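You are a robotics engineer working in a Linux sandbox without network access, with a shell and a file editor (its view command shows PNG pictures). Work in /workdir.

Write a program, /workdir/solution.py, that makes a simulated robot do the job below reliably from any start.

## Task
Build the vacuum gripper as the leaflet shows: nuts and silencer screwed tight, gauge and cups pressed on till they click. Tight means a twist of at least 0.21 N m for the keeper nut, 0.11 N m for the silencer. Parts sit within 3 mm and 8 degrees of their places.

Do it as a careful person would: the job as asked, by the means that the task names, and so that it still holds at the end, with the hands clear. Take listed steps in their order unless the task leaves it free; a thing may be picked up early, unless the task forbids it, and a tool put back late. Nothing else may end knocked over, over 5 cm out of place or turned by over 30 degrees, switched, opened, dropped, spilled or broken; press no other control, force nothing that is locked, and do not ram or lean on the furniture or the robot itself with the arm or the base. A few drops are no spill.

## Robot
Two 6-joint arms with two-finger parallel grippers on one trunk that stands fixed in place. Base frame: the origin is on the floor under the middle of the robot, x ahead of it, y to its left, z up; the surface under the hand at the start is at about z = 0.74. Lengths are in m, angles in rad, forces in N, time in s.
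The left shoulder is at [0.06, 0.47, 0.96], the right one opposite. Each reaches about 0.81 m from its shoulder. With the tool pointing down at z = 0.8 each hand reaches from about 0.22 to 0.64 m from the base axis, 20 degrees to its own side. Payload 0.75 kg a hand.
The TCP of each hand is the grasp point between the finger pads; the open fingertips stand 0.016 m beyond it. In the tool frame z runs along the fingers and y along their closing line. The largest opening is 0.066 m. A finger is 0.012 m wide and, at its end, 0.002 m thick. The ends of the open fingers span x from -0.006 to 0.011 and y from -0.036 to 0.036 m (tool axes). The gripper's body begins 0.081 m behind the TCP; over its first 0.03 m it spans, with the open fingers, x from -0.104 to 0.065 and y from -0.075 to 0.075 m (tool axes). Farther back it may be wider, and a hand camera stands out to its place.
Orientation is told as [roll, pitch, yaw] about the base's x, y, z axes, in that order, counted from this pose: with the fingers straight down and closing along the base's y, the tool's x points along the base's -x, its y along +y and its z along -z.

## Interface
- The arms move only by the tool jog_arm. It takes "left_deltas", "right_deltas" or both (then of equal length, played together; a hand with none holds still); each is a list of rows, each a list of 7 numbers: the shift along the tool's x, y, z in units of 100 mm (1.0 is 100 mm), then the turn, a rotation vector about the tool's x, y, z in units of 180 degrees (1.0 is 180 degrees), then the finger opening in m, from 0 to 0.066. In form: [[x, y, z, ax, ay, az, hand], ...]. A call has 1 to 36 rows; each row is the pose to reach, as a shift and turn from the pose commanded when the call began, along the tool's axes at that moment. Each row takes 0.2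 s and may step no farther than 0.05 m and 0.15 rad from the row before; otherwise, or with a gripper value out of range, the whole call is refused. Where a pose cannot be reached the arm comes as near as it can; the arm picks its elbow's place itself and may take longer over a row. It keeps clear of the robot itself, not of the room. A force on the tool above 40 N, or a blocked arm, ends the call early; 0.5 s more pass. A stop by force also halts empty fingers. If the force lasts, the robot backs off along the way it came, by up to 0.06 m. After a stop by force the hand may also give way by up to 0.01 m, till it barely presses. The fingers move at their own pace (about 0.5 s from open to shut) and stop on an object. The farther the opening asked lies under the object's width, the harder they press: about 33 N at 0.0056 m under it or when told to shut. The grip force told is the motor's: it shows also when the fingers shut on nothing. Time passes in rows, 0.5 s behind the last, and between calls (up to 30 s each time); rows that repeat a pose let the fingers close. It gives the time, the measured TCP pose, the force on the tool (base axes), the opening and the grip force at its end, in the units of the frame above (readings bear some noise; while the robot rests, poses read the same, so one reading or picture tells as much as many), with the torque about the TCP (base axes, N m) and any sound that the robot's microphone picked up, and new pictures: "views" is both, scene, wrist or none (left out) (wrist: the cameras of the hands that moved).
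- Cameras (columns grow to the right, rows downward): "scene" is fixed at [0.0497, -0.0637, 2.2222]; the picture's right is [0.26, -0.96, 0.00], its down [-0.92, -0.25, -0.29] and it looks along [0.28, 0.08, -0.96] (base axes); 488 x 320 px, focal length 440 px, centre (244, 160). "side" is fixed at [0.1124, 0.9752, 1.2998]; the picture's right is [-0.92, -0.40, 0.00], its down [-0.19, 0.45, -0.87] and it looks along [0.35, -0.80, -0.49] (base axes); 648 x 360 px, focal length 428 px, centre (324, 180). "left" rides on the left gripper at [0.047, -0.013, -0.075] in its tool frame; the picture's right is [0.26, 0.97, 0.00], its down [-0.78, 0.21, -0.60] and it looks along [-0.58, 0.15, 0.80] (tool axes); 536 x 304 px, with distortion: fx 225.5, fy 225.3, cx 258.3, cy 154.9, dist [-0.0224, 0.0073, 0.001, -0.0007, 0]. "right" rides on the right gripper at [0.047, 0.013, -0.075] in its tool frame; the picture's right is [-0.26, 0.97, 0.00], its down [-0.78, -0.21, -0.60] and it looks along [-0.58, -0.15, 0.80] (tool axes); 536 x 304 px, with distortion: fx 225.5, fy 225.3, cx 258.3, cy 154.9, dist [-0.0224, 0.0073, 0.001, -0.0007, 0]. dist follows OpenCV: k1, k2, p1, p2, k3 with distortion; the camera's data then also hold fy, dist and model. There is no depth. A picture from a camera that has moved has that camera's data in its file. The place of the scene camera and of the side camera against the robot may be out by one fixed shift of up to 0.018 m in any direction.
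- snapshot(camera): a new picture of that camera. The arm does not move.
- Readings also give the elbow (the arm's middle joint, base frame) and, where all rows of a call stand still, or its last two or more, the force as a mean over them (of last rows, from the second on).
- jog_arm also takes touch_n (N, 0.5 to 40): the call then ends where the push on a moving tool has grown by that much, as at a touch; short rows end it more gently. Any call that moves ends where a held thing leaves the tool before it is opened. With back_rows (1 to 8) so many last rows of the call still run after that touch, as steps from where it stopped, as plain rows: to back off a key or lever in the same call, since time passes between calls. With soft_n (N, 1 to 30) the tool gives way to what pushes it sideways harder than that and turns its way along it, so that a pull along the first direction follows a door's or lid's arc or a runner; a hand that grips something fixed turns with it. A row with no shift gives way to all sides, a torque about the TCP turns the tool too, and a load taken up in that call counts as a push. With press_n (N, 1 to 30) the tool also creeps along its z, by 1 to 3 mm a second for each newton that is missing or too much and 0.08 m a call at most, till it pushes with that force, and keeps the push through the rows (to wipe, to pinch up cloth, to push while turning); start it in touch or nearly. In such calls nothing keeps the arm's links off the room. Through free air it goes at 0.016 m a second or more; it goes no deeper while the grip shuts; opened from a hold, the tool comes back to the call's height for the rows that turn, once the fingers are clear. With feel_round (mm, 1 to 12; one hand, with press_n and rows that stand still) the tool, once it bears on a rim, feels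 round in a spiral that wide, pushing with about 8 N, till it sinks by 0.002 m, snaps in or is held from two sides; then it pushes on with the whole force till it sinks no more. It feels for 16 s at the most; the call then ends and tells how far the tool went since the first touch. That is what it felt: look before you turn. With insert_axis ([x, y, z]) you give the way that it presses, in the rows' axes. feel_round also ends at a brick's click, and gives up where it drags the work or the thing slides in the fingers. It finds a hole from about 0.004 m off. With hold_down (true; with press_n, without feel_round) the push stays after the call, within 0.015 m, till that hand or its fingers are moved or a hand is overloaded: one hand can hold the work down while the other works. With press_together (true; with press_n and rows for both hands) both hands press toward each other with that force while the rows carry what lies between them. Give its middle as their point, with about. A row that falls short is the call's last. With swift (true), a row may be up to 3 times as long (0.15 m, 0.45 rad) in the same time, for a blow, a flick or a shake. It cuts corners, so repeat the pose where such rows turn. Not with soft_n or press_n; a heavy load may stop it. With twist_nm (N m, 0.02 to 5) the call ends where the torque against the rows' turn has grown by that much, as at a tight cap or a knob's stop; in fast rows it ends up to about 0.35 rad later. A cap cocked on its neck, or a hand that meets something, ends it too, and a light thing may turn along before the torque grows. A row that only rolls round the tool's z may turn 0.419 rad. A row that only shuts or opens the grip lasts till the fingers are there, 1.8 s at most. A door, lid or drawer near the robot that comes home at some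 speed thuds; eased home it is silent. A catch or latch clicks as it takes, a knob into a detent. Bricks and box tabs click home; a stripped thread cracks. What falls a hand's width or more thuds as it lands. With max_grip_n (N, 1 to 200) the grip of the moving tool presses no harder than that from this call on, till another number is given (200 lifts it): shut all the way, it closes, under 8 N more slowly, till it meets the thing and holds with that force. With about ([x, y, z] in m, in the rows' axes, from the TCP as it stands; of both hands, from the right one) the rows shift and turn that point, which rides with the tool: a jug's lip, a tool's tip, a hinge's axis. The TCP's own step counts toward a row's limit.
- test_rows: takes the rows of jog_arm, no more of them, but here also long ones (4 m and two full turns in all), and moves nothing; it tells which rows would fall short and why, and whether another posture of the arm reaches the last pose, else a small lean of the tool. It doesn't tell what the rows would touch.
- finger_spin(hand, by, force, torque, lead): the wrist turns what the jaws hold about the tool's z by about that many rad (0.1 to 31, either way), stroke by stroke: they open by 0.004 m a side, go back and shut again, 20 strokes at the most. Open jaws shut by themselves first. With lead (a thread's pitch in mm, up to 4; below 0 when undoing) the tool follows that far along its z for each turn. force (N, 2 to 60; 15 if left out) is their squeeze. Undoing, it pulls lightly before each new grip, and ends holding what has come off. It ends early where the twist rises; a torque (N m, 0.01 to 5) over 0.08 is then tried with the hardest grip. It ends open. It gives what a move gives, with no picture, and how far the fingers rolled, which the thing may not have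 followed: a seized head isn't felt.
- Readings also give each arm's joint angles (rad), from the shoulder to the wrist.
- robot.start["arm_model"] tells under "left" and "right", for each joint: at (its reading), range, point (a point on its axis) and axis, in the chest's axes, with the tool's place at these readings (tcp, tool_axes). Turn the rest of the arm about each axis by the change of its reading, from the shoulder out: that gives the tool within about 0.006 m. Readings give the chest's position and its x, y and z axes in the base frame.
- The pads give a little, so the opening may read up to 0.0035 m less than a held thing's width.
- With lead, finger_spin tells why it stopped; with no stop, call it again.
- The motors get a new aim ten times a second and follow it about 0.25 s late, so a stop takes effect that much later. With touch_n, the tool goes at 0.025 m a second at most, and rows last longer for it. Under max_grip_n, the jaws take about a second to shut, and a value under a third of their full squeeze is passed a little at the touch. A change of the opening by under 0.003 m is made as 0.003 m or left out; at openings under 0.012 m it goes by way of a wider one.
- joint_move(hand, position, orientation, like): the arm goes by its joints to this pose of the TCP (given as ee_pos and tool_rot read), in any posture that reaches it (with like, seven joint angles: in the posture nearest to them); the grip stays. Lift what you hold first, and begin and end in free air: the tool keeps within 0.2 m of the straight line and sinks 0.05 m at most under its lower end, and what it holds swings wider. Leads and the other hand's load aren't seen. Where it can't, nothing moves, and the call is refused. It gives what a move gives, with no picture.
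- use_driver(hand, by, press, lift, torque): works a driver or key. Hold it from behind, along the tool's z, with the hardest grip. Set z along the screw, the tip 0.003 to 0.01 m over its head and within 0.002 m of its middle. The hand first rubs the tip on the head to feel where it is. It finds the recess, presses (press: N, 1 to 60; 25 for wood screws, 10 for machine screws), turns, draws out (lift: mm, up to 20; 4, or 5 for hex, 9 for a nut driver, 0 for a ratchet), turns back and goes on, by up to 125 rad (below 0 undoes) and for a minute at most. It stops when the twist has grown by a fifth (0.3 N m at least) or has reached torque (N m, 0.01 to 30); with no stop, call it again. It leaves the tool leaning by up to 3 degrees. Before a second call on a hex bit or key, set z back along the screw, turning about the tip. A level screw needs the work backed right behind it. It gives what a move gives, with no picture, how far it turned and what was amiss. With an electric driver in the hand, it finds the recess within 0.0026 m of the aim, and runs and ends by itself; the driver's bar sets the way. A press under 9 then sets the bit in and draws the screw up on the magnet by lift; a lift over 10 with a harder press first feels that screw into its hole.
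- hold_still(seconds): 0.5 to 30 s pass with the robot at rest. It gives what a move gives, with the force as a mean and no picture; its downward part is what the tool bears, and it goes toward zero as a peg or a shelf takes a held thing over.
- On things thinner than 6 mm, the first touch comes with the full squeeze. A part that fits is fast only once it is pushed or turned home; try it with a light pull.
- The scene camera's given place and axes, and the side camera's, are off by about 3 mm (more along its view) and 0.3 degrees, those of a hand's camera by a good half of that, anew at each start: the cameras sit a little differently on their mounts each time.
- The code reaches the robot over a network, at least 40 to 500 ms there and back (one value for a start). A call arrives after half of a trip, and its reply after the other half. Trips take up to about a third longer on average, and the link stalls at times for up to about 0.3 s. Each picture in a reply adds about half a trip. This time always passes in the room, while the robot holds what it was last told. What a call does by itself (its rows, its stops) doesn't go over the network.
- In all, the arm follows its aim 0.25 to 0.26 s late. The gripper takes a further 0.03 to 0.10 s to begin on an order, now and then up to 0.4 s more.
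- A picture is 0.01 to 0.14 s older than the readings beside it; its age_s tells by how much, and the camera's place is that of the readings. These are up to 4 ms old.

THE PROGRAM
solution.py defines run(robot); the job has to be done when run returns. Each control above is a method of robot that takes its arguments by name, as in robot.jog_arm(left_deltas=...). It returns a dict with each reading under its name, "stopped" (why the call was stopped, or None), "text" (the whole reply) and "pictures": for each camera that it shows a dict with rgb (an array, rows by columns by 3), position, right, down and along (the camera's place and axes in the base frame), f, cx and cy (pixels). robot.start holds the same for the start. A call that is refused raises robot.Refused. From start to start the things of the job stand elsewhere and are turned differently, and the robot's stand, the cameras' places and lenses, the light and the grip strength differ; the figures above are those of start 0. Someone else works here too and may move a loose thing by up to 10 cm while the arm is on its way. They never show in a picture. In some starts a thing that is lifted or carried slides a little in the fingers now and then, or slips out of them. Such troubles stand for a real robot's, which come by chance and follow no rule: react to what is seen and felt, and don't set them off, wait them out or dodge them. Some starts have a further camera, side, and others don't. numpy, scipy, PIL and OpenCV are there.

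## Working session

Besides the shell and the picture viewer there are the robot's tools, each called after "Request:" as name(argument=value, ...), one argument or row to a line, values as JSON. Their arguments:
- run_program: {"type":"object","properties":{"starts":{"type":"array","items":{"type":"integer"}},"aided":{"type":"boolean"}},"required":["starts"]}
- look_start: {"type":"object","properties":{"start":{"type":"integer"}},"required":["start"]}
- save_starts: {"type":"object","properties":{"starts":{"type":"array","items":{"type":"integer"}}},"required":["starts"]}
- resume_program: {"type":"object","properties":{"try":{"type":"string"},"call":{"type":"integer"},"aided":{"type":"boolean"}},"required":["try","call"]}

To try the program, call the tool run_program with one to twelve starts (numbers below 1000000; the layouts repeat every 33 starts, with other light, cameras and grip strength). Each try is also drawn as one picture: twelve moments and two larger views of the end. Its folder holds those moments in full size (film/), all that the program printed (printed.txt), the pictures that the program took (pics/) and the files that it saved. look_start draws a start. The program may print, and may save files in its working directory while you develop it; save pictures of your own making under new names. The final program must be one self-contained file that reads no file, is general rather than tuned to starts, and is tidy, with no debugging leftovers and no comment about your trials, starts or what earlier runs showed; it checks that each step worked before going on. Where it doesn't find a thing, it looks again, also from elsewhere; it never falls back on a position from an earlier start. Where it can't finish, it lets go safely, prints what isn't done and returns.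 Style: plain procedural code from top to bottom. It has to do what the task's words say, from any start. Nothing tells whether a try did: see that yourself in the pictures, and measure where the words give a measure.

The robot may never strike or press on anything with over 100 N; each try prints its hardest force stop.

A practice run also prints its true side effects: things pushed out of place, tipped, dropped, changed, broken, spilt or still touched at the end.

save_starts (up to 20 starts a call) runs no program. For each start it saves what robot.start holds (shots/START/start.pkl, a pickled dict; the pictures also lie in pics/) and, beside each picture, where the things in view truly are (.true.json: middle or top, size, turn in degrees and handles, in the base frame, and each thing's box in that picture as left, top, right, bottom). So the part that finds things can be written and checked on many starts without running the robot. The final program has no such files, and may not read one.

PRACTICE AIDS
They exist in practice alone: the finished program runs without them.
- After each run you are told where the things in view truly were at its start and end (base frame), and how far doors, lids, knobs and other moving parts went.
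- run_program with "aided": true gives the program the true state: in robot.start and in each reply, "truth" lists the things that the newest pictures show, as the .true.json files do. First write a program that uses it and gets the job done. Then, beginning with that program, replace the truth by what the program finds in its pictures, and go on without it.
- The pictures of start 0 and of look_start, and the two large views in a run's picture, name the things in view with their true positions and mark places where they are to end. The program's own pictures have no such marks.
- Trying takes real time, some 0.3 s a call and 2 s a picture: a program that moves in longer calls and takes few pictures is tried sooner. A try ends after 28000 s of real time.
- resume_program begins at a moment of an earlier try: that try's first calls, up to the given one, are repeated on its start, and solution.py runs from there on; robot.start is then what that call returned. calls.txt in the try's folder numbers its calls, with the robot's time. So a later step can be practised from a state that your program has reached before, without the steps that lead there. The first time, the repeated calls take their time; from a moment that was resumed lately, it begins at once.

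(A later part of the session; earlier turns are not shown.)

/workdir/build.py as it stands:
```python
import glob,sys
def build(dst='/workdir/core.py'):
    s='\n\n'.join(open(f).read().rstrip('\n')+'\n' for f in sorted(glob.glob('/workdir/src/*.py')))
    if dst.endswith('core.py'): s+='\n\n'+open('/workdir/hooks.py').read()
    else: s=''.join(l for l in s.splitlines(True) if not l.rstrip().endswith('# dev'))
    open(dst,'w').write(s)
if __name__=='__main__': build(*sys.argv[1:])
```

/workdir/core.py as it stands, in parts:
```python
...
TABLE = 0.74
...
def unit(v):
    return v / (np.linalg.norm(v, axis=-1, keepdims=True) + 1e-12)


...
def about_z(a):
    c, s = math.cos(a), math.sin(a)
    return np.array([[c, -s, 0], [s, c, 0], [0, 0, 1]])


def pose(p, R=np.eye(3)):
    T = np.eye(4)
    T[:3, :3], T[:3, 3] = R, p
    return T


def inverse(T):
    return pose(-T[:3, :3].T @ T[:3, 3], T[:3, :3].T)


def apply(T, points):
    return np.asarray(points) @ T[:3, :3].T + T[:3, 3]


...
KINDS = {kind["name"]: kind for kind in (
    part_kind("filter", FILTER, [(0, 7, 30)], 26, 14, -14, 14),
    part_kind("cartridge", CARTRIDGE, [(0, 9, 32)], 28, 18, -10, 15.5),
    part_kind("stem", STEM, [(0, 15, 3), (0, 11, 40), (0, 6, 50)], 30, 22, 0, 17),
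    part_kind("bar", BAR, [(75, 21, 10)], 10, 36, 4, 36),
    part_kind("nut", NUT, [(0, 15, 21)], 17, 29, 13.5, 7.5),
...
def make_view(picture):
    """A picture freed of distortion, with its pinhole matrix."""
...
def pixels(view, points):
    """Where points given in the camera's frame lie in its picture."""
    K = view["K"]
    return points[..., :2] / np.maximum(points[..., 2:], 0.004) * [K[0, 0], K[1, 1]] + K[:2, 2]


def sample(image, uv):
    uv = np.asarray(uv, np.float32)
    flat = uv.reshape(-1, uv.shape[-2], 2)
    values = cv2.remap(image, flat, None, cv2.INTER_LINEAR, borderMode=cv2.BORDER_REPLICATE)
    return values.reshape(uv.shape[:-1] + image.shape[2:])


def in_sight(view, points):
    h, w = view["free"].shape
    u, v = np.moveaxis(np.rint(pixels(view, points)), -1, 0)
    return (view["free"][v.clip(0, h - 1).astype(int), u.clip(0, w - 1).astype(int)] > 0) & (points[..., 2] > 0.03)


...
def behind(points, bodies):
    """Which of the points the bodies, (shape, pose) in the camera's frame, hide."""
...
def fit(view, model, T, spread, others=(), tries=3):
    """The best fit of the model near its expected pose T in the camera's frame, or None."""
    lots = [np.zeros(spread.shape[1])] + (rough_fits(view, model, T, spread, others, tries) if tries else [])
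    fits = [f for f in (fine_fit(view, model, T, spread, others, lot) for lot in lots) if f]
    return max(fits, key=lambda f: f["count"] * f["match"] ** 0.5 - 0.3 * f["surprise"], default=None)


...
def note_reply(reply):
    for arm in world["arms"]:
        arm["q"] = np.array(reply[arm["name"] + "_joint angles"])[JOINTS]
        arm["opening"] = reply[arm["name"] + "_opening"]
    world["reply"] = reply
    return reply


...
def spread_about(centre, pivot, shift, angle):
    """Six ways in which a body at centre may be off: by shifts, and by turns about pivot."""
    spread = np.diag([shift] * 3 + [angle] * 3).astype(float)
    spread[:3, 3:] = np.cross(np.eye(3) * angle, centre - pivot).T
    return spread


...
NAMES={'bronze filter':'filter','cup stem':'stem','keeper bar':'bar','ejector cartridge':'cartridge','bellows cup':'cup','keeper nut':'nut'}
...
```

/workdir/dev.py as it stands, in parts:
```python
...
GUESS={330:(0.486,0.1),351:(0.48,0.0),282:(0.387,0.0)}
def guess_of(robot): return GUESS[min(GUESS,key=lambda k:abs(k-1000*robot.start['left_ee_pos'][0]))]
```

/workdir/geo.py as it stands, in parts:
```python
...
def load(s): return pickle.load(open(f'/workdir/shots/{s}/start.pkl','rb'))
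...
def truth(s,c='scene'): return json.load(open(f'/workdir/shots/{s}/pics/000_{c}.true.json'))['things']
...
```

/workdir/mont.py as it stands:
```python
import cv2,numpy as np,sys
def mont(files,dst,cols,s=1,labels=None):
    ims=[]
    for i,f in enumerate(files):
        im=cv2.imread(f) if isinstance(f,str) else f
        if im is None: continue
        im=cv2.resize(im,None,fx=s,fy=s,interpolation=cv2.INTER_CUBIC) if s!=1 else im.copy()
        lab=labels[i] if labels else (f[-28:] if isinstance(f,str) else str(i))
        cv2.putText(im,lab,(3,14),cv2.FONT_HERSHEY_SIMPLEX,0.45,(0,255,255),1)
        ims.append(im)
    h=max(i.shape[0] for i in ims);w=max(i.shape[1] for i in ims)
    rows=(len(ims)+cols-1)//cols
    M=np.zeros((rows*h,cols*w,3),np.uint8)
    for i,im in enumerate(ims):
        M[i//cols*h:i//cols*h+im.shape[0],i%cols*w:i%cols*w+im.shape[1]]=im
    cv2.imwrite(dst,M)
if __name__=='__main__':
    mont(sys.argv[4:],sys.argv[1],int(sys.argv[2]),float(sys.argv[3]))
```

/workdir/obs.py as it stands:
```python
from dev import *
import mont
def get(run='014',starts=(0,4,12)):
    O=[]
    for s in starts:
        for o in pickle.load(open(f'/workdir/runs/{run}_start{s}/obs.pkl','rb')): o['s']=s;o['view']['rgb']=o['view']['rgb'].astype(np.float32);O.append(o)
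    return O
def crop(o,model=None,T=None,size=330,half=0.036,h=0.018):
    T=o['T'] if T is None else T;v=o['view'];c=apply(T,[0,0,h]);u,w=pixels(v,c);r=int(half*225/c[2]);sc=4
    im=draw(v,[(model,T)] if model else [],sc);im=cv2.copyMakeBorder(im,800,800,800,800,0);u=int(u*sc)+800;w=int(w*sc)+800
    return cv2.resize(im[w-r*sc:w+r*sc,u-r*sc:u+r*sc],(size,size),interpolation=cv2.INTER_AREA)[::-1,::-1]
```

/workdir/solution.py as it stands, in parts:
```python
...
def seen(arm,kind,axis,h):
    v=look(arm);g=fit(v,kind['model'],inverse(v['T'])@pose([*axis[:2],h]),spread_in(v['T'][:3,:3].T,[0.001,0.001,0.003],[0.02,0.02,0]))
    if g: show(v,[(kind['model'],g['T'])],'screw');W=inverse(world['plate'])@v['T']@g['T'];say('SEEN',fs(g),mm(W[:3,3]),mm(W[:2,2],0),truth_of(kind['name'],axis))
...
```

View /workdir/v/a.png

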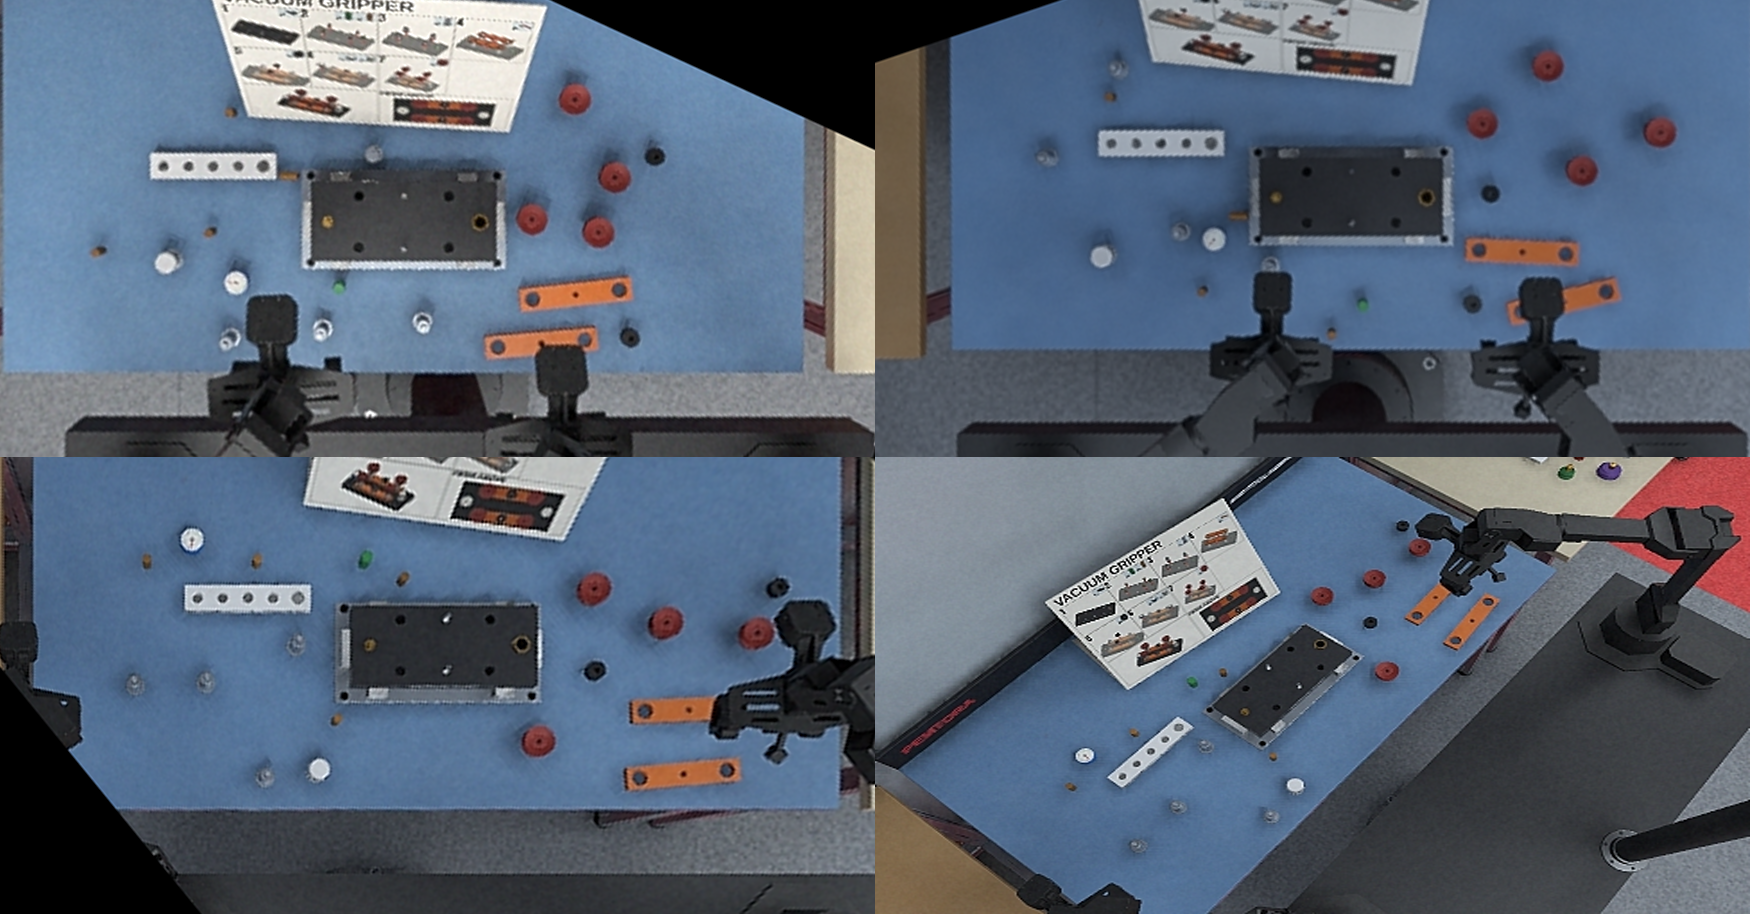

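```bash
cd /workdir; python build.py; cat > col1.py <<'E'
from obs import *
import geo
def table_colour(view):
    x,y=np.meshgrid(np.arange(0.2,0.75,0.01),np.arange(-0.5,0.6,0.01));P=apply(inverse(view['T']),np.column_stack([x.ravel(),y.ravel(),np.full(x.size,TABLE)]))
    h,w=view['free'].shape;c=view['rgb'][view['free']>0][::7];c=c[(c[:,2]>1.2*c[:,0]+5)&(c[:,2]>c[:,1])&(c[:,1]>c[:,0])]
    return np.median(c,0)
def feat(c,t): 
    l=np.log((c+8)/(t+8));return np.stack([l[...,0]-l[...,1],l[...,2]-l[...,1],l[...,1]],-1)
def surf(z0,z1,r0,r1,n=4):
    a=np.linspace(0,6.283,16,endpoint=False);out=[]
    for s in np.linspace(0.25,0.75,n):
        z=z0+s*(z1-z0);r=r0+s*(r1-r0);nn=unit(np.array([z1-z0,r0-r1]))
        out.append(np.column_stack([r*np.cos(a)/1e3,r*np.sin(a)/1e3,z/1e3+0*a,nn[0]*np.cos(a),nn[0]*np.sin(a),nn[1]+0*a]))
    return np.vstack(out)
B=dict(filter=[('bronze side',surf(0,30,7,7)),('bronze top',surf(30,30,6,0))],cartridge=[('green side',surf(10,32,9,9)),('green top',surf(32,32,8,0))],stem=[('alu side',surf(3,38,11,11)),('alu top',surf(40,40,10,6))],
 nut=[('black side',surf(8,21,14.5,14.5)),('black top',surf(21,21,14,5))],gauge=[('blue',surf(13,25,19,19)),('dial',surf(27.5,27.5,14,3))],silencer=[('white side',surf(0,20,16.5,16.5)),('white top',surf(37.5,37.5,14,0))],
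 cup=[('red top',surf(36,32,24,8)),('red side',surf(18,23,23,23))],bar=[('orange',np.array([(x/1e3,y/1e3,0.01,0,0,1) for x in(-8,0,8) for y in(-45,-30,-15,15,30,45)]))])
D={}
def take_(src,name,v,T,t):
    for lab,S in B[name]:
        P=apply(T,S[:,:3]);N=S[:,3:]@T[:3,:3].T;ok=((N*-unit(P)).sum(1)>0.4)&in_sight(v,P)&~behind(P,[(s,T@l) for s,l in KINDS[name]['model']])
        if ok.any(): D.setdefault((src,lab),[]).append(feat(sample(v['rgb'],pixels(v,P[ok])),t))
tabs=[]
for s in range(33):
    st=geo.load(s)
    for cam in('left','right','scene'):
        v=make_view(st['pictures'][cam]);t=table_colour(v);tabs.append(t);src='scene' if cam=='scene' else 'wrist'
        c=v['rgb'].reshape(-1,3)[::11];f=feat(c,t);D.setdefault((src,'table'),[]).append(f[(abs(f[:,0])<0.15)&(abs(f[:,1])<0.15)][::20])
        tr=[x for x in geo.truth(s,cam) if x['name'] in NAMES and x['tilt']<3 and 'box' in x]
        if cam!='scene':
            # align the camera by the plate and large parts
            M=[(sh,pose([*x['centre'][:2],x['foot_top_z'][0]],about_z(math.radians(x['yaw']-90)))@l) for x in tr for sh,l in KINDS[NAMES[x['name']]]['model']]
            if len(tr)<2: continue
            T=inverse(v['T']);f=fit(v,M,T,spread_about(T[:3,3],np.array([0,0,-0.15]),0.004,0.035),(),5)
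        else:
            M=[(sh,pose([*x['centre'][:2],x['foot_top_z'][0]],about_z(math.radians(x['yaw']-90)))@l) for x in tr for sh,l in KINDS[NAMES[x['name']]]['model']]
            T=inverse(v['T']);f=fit(v,M,T,spread_about(T[:3,3],np.zeros(3),0.009,0.004),(),5)
        if not f or f['match']<(0.35 if cam=='scene' else 0.5): continue
        D.setdefault((src,'n'),[]).append(np.zeros((1,3)))
        for x in tr: take_(src,NAMES[x['name']],v,f['T']@pose([*x['centre'][:2],x['foot_top_z'][0]],about_z(math.radians(x['yaw']-90))),t)
for o in get():
    take_('near',o['name'],o['view'],o['T'],table_colour(o['view']))
pickle.dump(D,open('colours.pkl','wb'))
print('table',np.percentile(tabs,[0,10,50,90,100],axis=0).round())
for k in sorted(D,key=lambda k:k[::-1]):
    f=np.vstack(D[k]);print('%-12s %-6s %4d'%(k[1],k[0],len(D[k])),' | '.join(' '.join('%5.2f'%x for x in np.percentile(f[:,i],[5,50,95])) for i in range(3)))
E
time python col1.py
```

```text
table [[ 59.  80. 103.]
 [ 77. 104. 133.]
 [ 94. 126. 160.]
 [115. 149. 185.]
 [154. 195. 243.]]
alu side     near     33  0.01  0.08  0.15 | -0.09 -0.02  0.02 | -0.52 -0.15  0.40
alu side     scene    25  0.06  0.12  0.15 | -0.12 -0.08 -0.03 | -0.52 -0.23  0.06
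alu side     wrist    92  0.07  0.13  0.17 | -0.11 -0.06 -0.00 | -0.94 -0.19 -0.01
alu top      near     33  0.14  0.18  0.21 | -0.17 -0.14 -0.09 | -0.37 -0.08  0.69
alu top      scene   125  0.11  0.16  0.20 | -0.16 -0.13 -0.07 | -0.29 -0.01  0.36
alu top      wrist   115  0.12  0.18  0.22 | -0.16 -0.13 -0.07 | -0.44 -0.06  0.26
black side   near     29 -0.02  0.03  0.10 | -0.05 -0.00  0.04 | -1.39 -1.17  0.06
black side   scene     8 -0.14 -0.03  0.06 | -0.02  0.05  0.31 | -2.00 -1.27 -0.77
black side   wrist    26 -0.10  0.00  0.11 | -0.06  0.02  0.09 | -1.54 -1.30 -0.89
black top    near     30 -0.01  0.23  0.28 | -0.24 -0.17  0.01 | -1.18 -1.00  0.05
black top    scene    31  0.00  0.18  0.25 | -0.20 -0.12  0.02 | -1.25 -0.91 -0.52
black top    wrist    31  0.05  0.20  0.26 | -0.19 -0.14 -0.02 | -1.16 -1.06 -0.75
blue         near     25 -0.49 -0.40 -0.30 |  0.28  0.32  0.38 | -1.13 -0.95 -0.42
bronze side  near     34  0.31  0.37  0.46 | -0.62 -0.56 -0.44 | -0.98 -0.79 -0.46
bronze side  scene    14  0.15  0.33  0.46 | -0.56 -0.34 -0.13 | -1.04 -0.64 -0.36
bronze side  wrist    90  0.26  0.41  0.49 | -0.64 -0.47 -0.22 | -0.84 -0.62 -0.32
bronze top   near     33  0.50  0.55  0.58 | -0.80 -0.74 -0.62 | -0.44 -0.21 -0.08
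bronze top   scene    35  0.36  0.47  0.54 | -0.68 -0.50 -0.29 | -0.43 -0.24 -0.13
bronze top   wrist    99  0.27  0.52  0.57 | -0.77 -0.60 -0.18 | -0.88 -0.31 -0.08
dial         near     33  0.20  0.23  0.31 | -0.27 -0.23 -0.21 |  0.28  0.55  0.68
green side   near     32 -0.59 -0.50 -0.39 | -0.64 -0.51 -0.32 | -0.95 -0.25  0.20
green side   scene     7 -0.66 -0.47 -0.36 | -0.66 -0.51 -0.37 | -0.72 -0.42 -0.14
green side   wrist    18 -0.56 -0.49 -0.07 | -0.66 -0.56 -0.31 | -0.84 -0.38 -0.17
green top    near     33 -0.69 -0.48 -0.12 | -0.81 -0.72 -0.45 | -0.25  0.07  0.32
green top    scene    25 -0.48 -0.34 -0.10 | -0.69 -0.54 -0.36 | -0.41 -0.00  0.23
green top    wrist    24 -0.53 -0.45  0.13 | -0.75 -0.67 -0.23 | -0.94  0.01  0.17
n            scene    33  0.00  0.00  0.00 |  0.00  0.00  0.00 |  0.00  0.00  0.00
n            wrist    64  0.00  0.00  0.00 |  0.00  0.00  0.00 |  0.00  0.00  0.00
orange       scene    66  0.24  0.78  0.87 | -0.96 -0.72 -0.20 | -1.17 -0.11  0.07
orange       wrist    67  0.37  0.83  0.86 | -0.97 -0.86 -0.19 | -1.09 -0.15  0.00
red side     near     24  0.72  0.90  0.99 | -0.21 -0.13 -0.05 | -1.54 -1.26 -0.84
red side     scene    25  0.27  0.46  0.65 | -0.09 -0.04  0.02 | -1.17 -0.72 -0.32
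red side     wrist   118  0.21  0.61  0.83 | -0.24 -0.09 -0.01 | -1.36 -0.94 -0.53
table        scene    33 -0.03  0.00  0.08 | -0.05 -0.00  0.02 | -0.47  0.00  0.16
table        wrist    66 -0.03  0.00  0.07 | -0.04 -0.00  0.03 | -0.37  0.00  0.13
white side   near     20  0.08  0.19  0.23 | -0.20 -0.16 -0.06 | -0.75 -0.14  0.18
white top    near     33  0.20  0.24  0.26 | -0.23 -0.22 -0.18 |  0.19  0.43  0.71
real	1m16.108s
user	1m14.039s
sys	0m2.094s
```

```bash
cd /workdir; python - <<'E'
import geo,collections,numpy as np
names=collections.defaultdict(list)
for s in range(33):
    for c in('scene','left','right','side'):
        try: T=geo.truth(s,c)
        except Exception: continue
        for t in T: names[t['name']].append((s,t))
for n,L in names.items(): print(n,len({s for s,t in L}),L[0][1]['size'],sorted({(s,t['tilt'],tuple(t['foot_top_z'])) for s,t in L if t['tilt']>2 or abs(t['foot_top_z'][0]-0.74)>0.0015})[:6], sorted({t['yaw'] for s,t in L})[:5] if len(L)<70 else '')
E
python - <<'E'
from obs import *
O=get();ims=[]
for k in('cartridge','filter','stem','silencer'):
    C=[o for o in O if o['name']==k];C.sort(key=lambda o:unit(inverse(o['T'])[:3,3])[2]);ims+=[crop(C[i],size=300,half=0.03 if k in('stem','silencer') else 0.022,h=0.022 if k=='stem' else 0.016) for i in(0,4,len(C)-1)]
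mont.mont(ims,'v/a.png',6,1)
E
```

```text
bronze filter 33 [0.014, 0.014, 0.03] [(12, 0, (0.744, 0.774)), (17, 90, (0.739, 0.755)), (18, 90, (0.737, 0.757))] 
cup stem 33 [0.03, 0.03, 0.05] [] 
keeper bar 33 [0.18, 0.036, 0.01] [] 
ejector cartridge 33 [0.018, 0.018, 0.032] [] 
bellows cup 33 [0.048, 0.048, 0.036] [] 
keeper nut 33 [0.03, 0.03, 0.021] [] 
```

View /workdir/v/a.png

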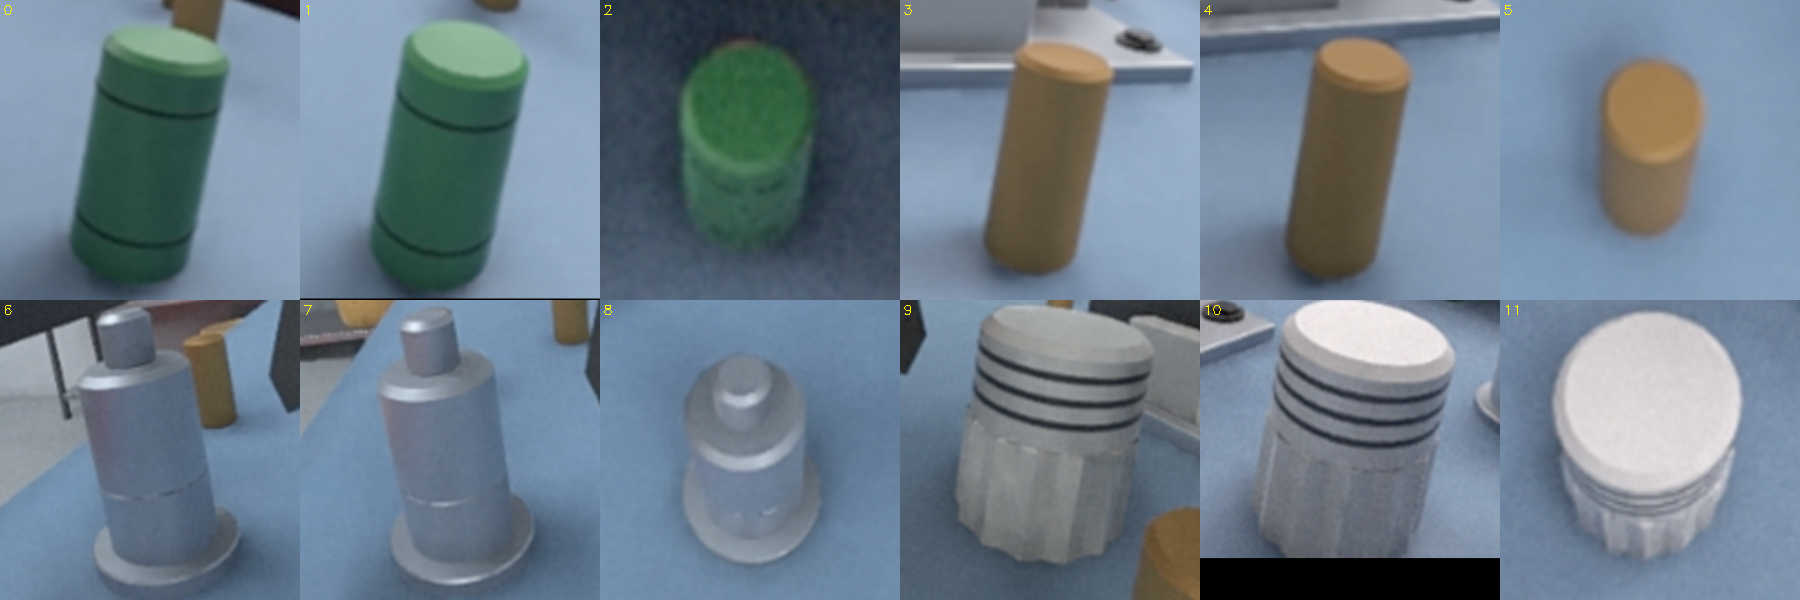

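```bash
cd /workdir; python - <<'E'
from dev import *
for run in('011','012','013','019'):
  for s in(0,4,12):
    try: L=load(run,s)
    except Exception: continue
    T0=[t for t in __import__('geo').truth(s) if 'stem' in t['name'] or 'filter' in t['name'] or 'cup' in t['name']];seen=set();last={}
    for e in L:
        r=e['r']
        if r.get('stopped') and 'torque' not in r['stopped']: print(run,s,e['n'],r['time_s'],r['stopped'][:130],[ (r[h+'_ee_pos'],r[h+'_opening']) for h in('left','right') if h+'_deltas' in e['kw']],[l for l in r['text'].split('\n') if 'heard' in l])
        for t in r.get('truth') or []:
            if any(t['name']==u['name'] for u in T0) and t['foot_top_z'][0]<0.7405 and r['left_grasp_force']<5 and r['right_grasp_force']<5:
                near=[u for u in T0 if u['name']==t['name'] and np.linalg.norm(np.subtract(u['centre'],t['centre']))<0.012]
                if near: last[tuple(near[0]['centre'])]=r['time_s']
                elif (t['name'],tuple(np.round(t['centre'],2))) not in seen:
                    seen.add((t['name'],tuple(np.round(t['centre'],2))));u=min((u for u in T0 if u['name']==t['name']),key=lambda u:np.linalg.norm(np.subtract(u['centre'],t['centre'])))
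                    print(run,s,e['n'],r['time_s'],'MOVED',t['name'],t['centre'],'from',u['centre'],'last seen there',last.get(tuple(u['centre'])),'hands',r['left_ee_pos'],r['right_ee_pos'])
E
```

```text
Traceback (most recent call last):
  File "<stdin>", line 11, in <module>
KeyError: 'left_grasp_force'
```

```bash
cd /workdir; cat > ev.py <<'E'
from dev import *
import geo,sys
for run in sys.argv[1:]:
  for s in(0,4,12):
    try: L=load(run,s)
    except Exception: continue
    T0=[t for t in geo.truth(s) if 'stem' in t['name'] or 'filter' in t['name'] or 'cup' in t['name']];seen=set();last={};st={}
    for e in L:
        st.update(e['r']);r=dict(st,stopped=e['r'].get('stopped'),truth=e['r'].get('truth'))
        if r.get('stopped') and 'torque' not in r['stopped']: print(run,s,e['n'],r['time_s'],r['stopped'][:130],[ (r[h+'_ee_pos'],r[h+'_opening']) for h in('left','right') if h+'_deltas' in e['kw']],[l for l in r['text'].split('\n') if 'heard' in l])
        for t in r.get('truth') or []:
            if any(t['name']==u['name'] for u in T0) and t['foot_top_z'][0]<0.7405 and r['left_grasp_force']<5 and r['right_grasp_force']<5:
                near=[u for u in T0 if u['name']==t['name'] and np.linalg.norm(np.subtract(u['centre'],t['centre']))<0.012]
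                if near: last[tuple(near[0]['centre'])]=r['time_s']
                elif (t['name'],tuple(np.round(t['centre'],2))) not in seen:
                    seen.add((t['name'],tuple(np.round(t['centre'],2))));u=min((u for u in T0 if u['name']==t['name']),key=lambda u:np.linalg.norm(np.subtract(u['centre'],t['centre'])))
                    print(run,s,e['n'],r['time_s'],'MOVED',t['name'],t['centre'],'from',u['centre'],'last seen there',last.get(tuple(u['centre'])),'hands',r['left_ee_pos'],r['right_ee_pos'])
E
python ev.py 011 012 013 014 019 | cut -c1-330
```

```text
013 4 235 360.6 MOVED cup stem [0.458, 0.487, 0.765] from [0.51, 0.449, 0.765] last seen there 354.8 hands [0.5231, 0.4496, 0.827] [0.1422, -0.6782, 1.0648]
013 4 236 360.6 MOVED cup stem [0.45, 0.493, 0.765] from [0.51, 0.449, 0.765] last seen there 354.8 hands [0.5231, 0.4496, 0.827] [0.1422, -0.6782, 1.0648]
013 4 320 481.8 stopped in row 4 (right hand): the held thing left the tool; the commanded pose is now the measured one [([0.4478, -0.4524, 0.8763], 0.0)] []
013 12 51 104.5 stopped in row 5 (left hand): the force on the tool passed its limit at 40 N (the readings are from after the stop); the commanded [([0.3785, -0.1123, 0.8077], 0.0164)] []
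```

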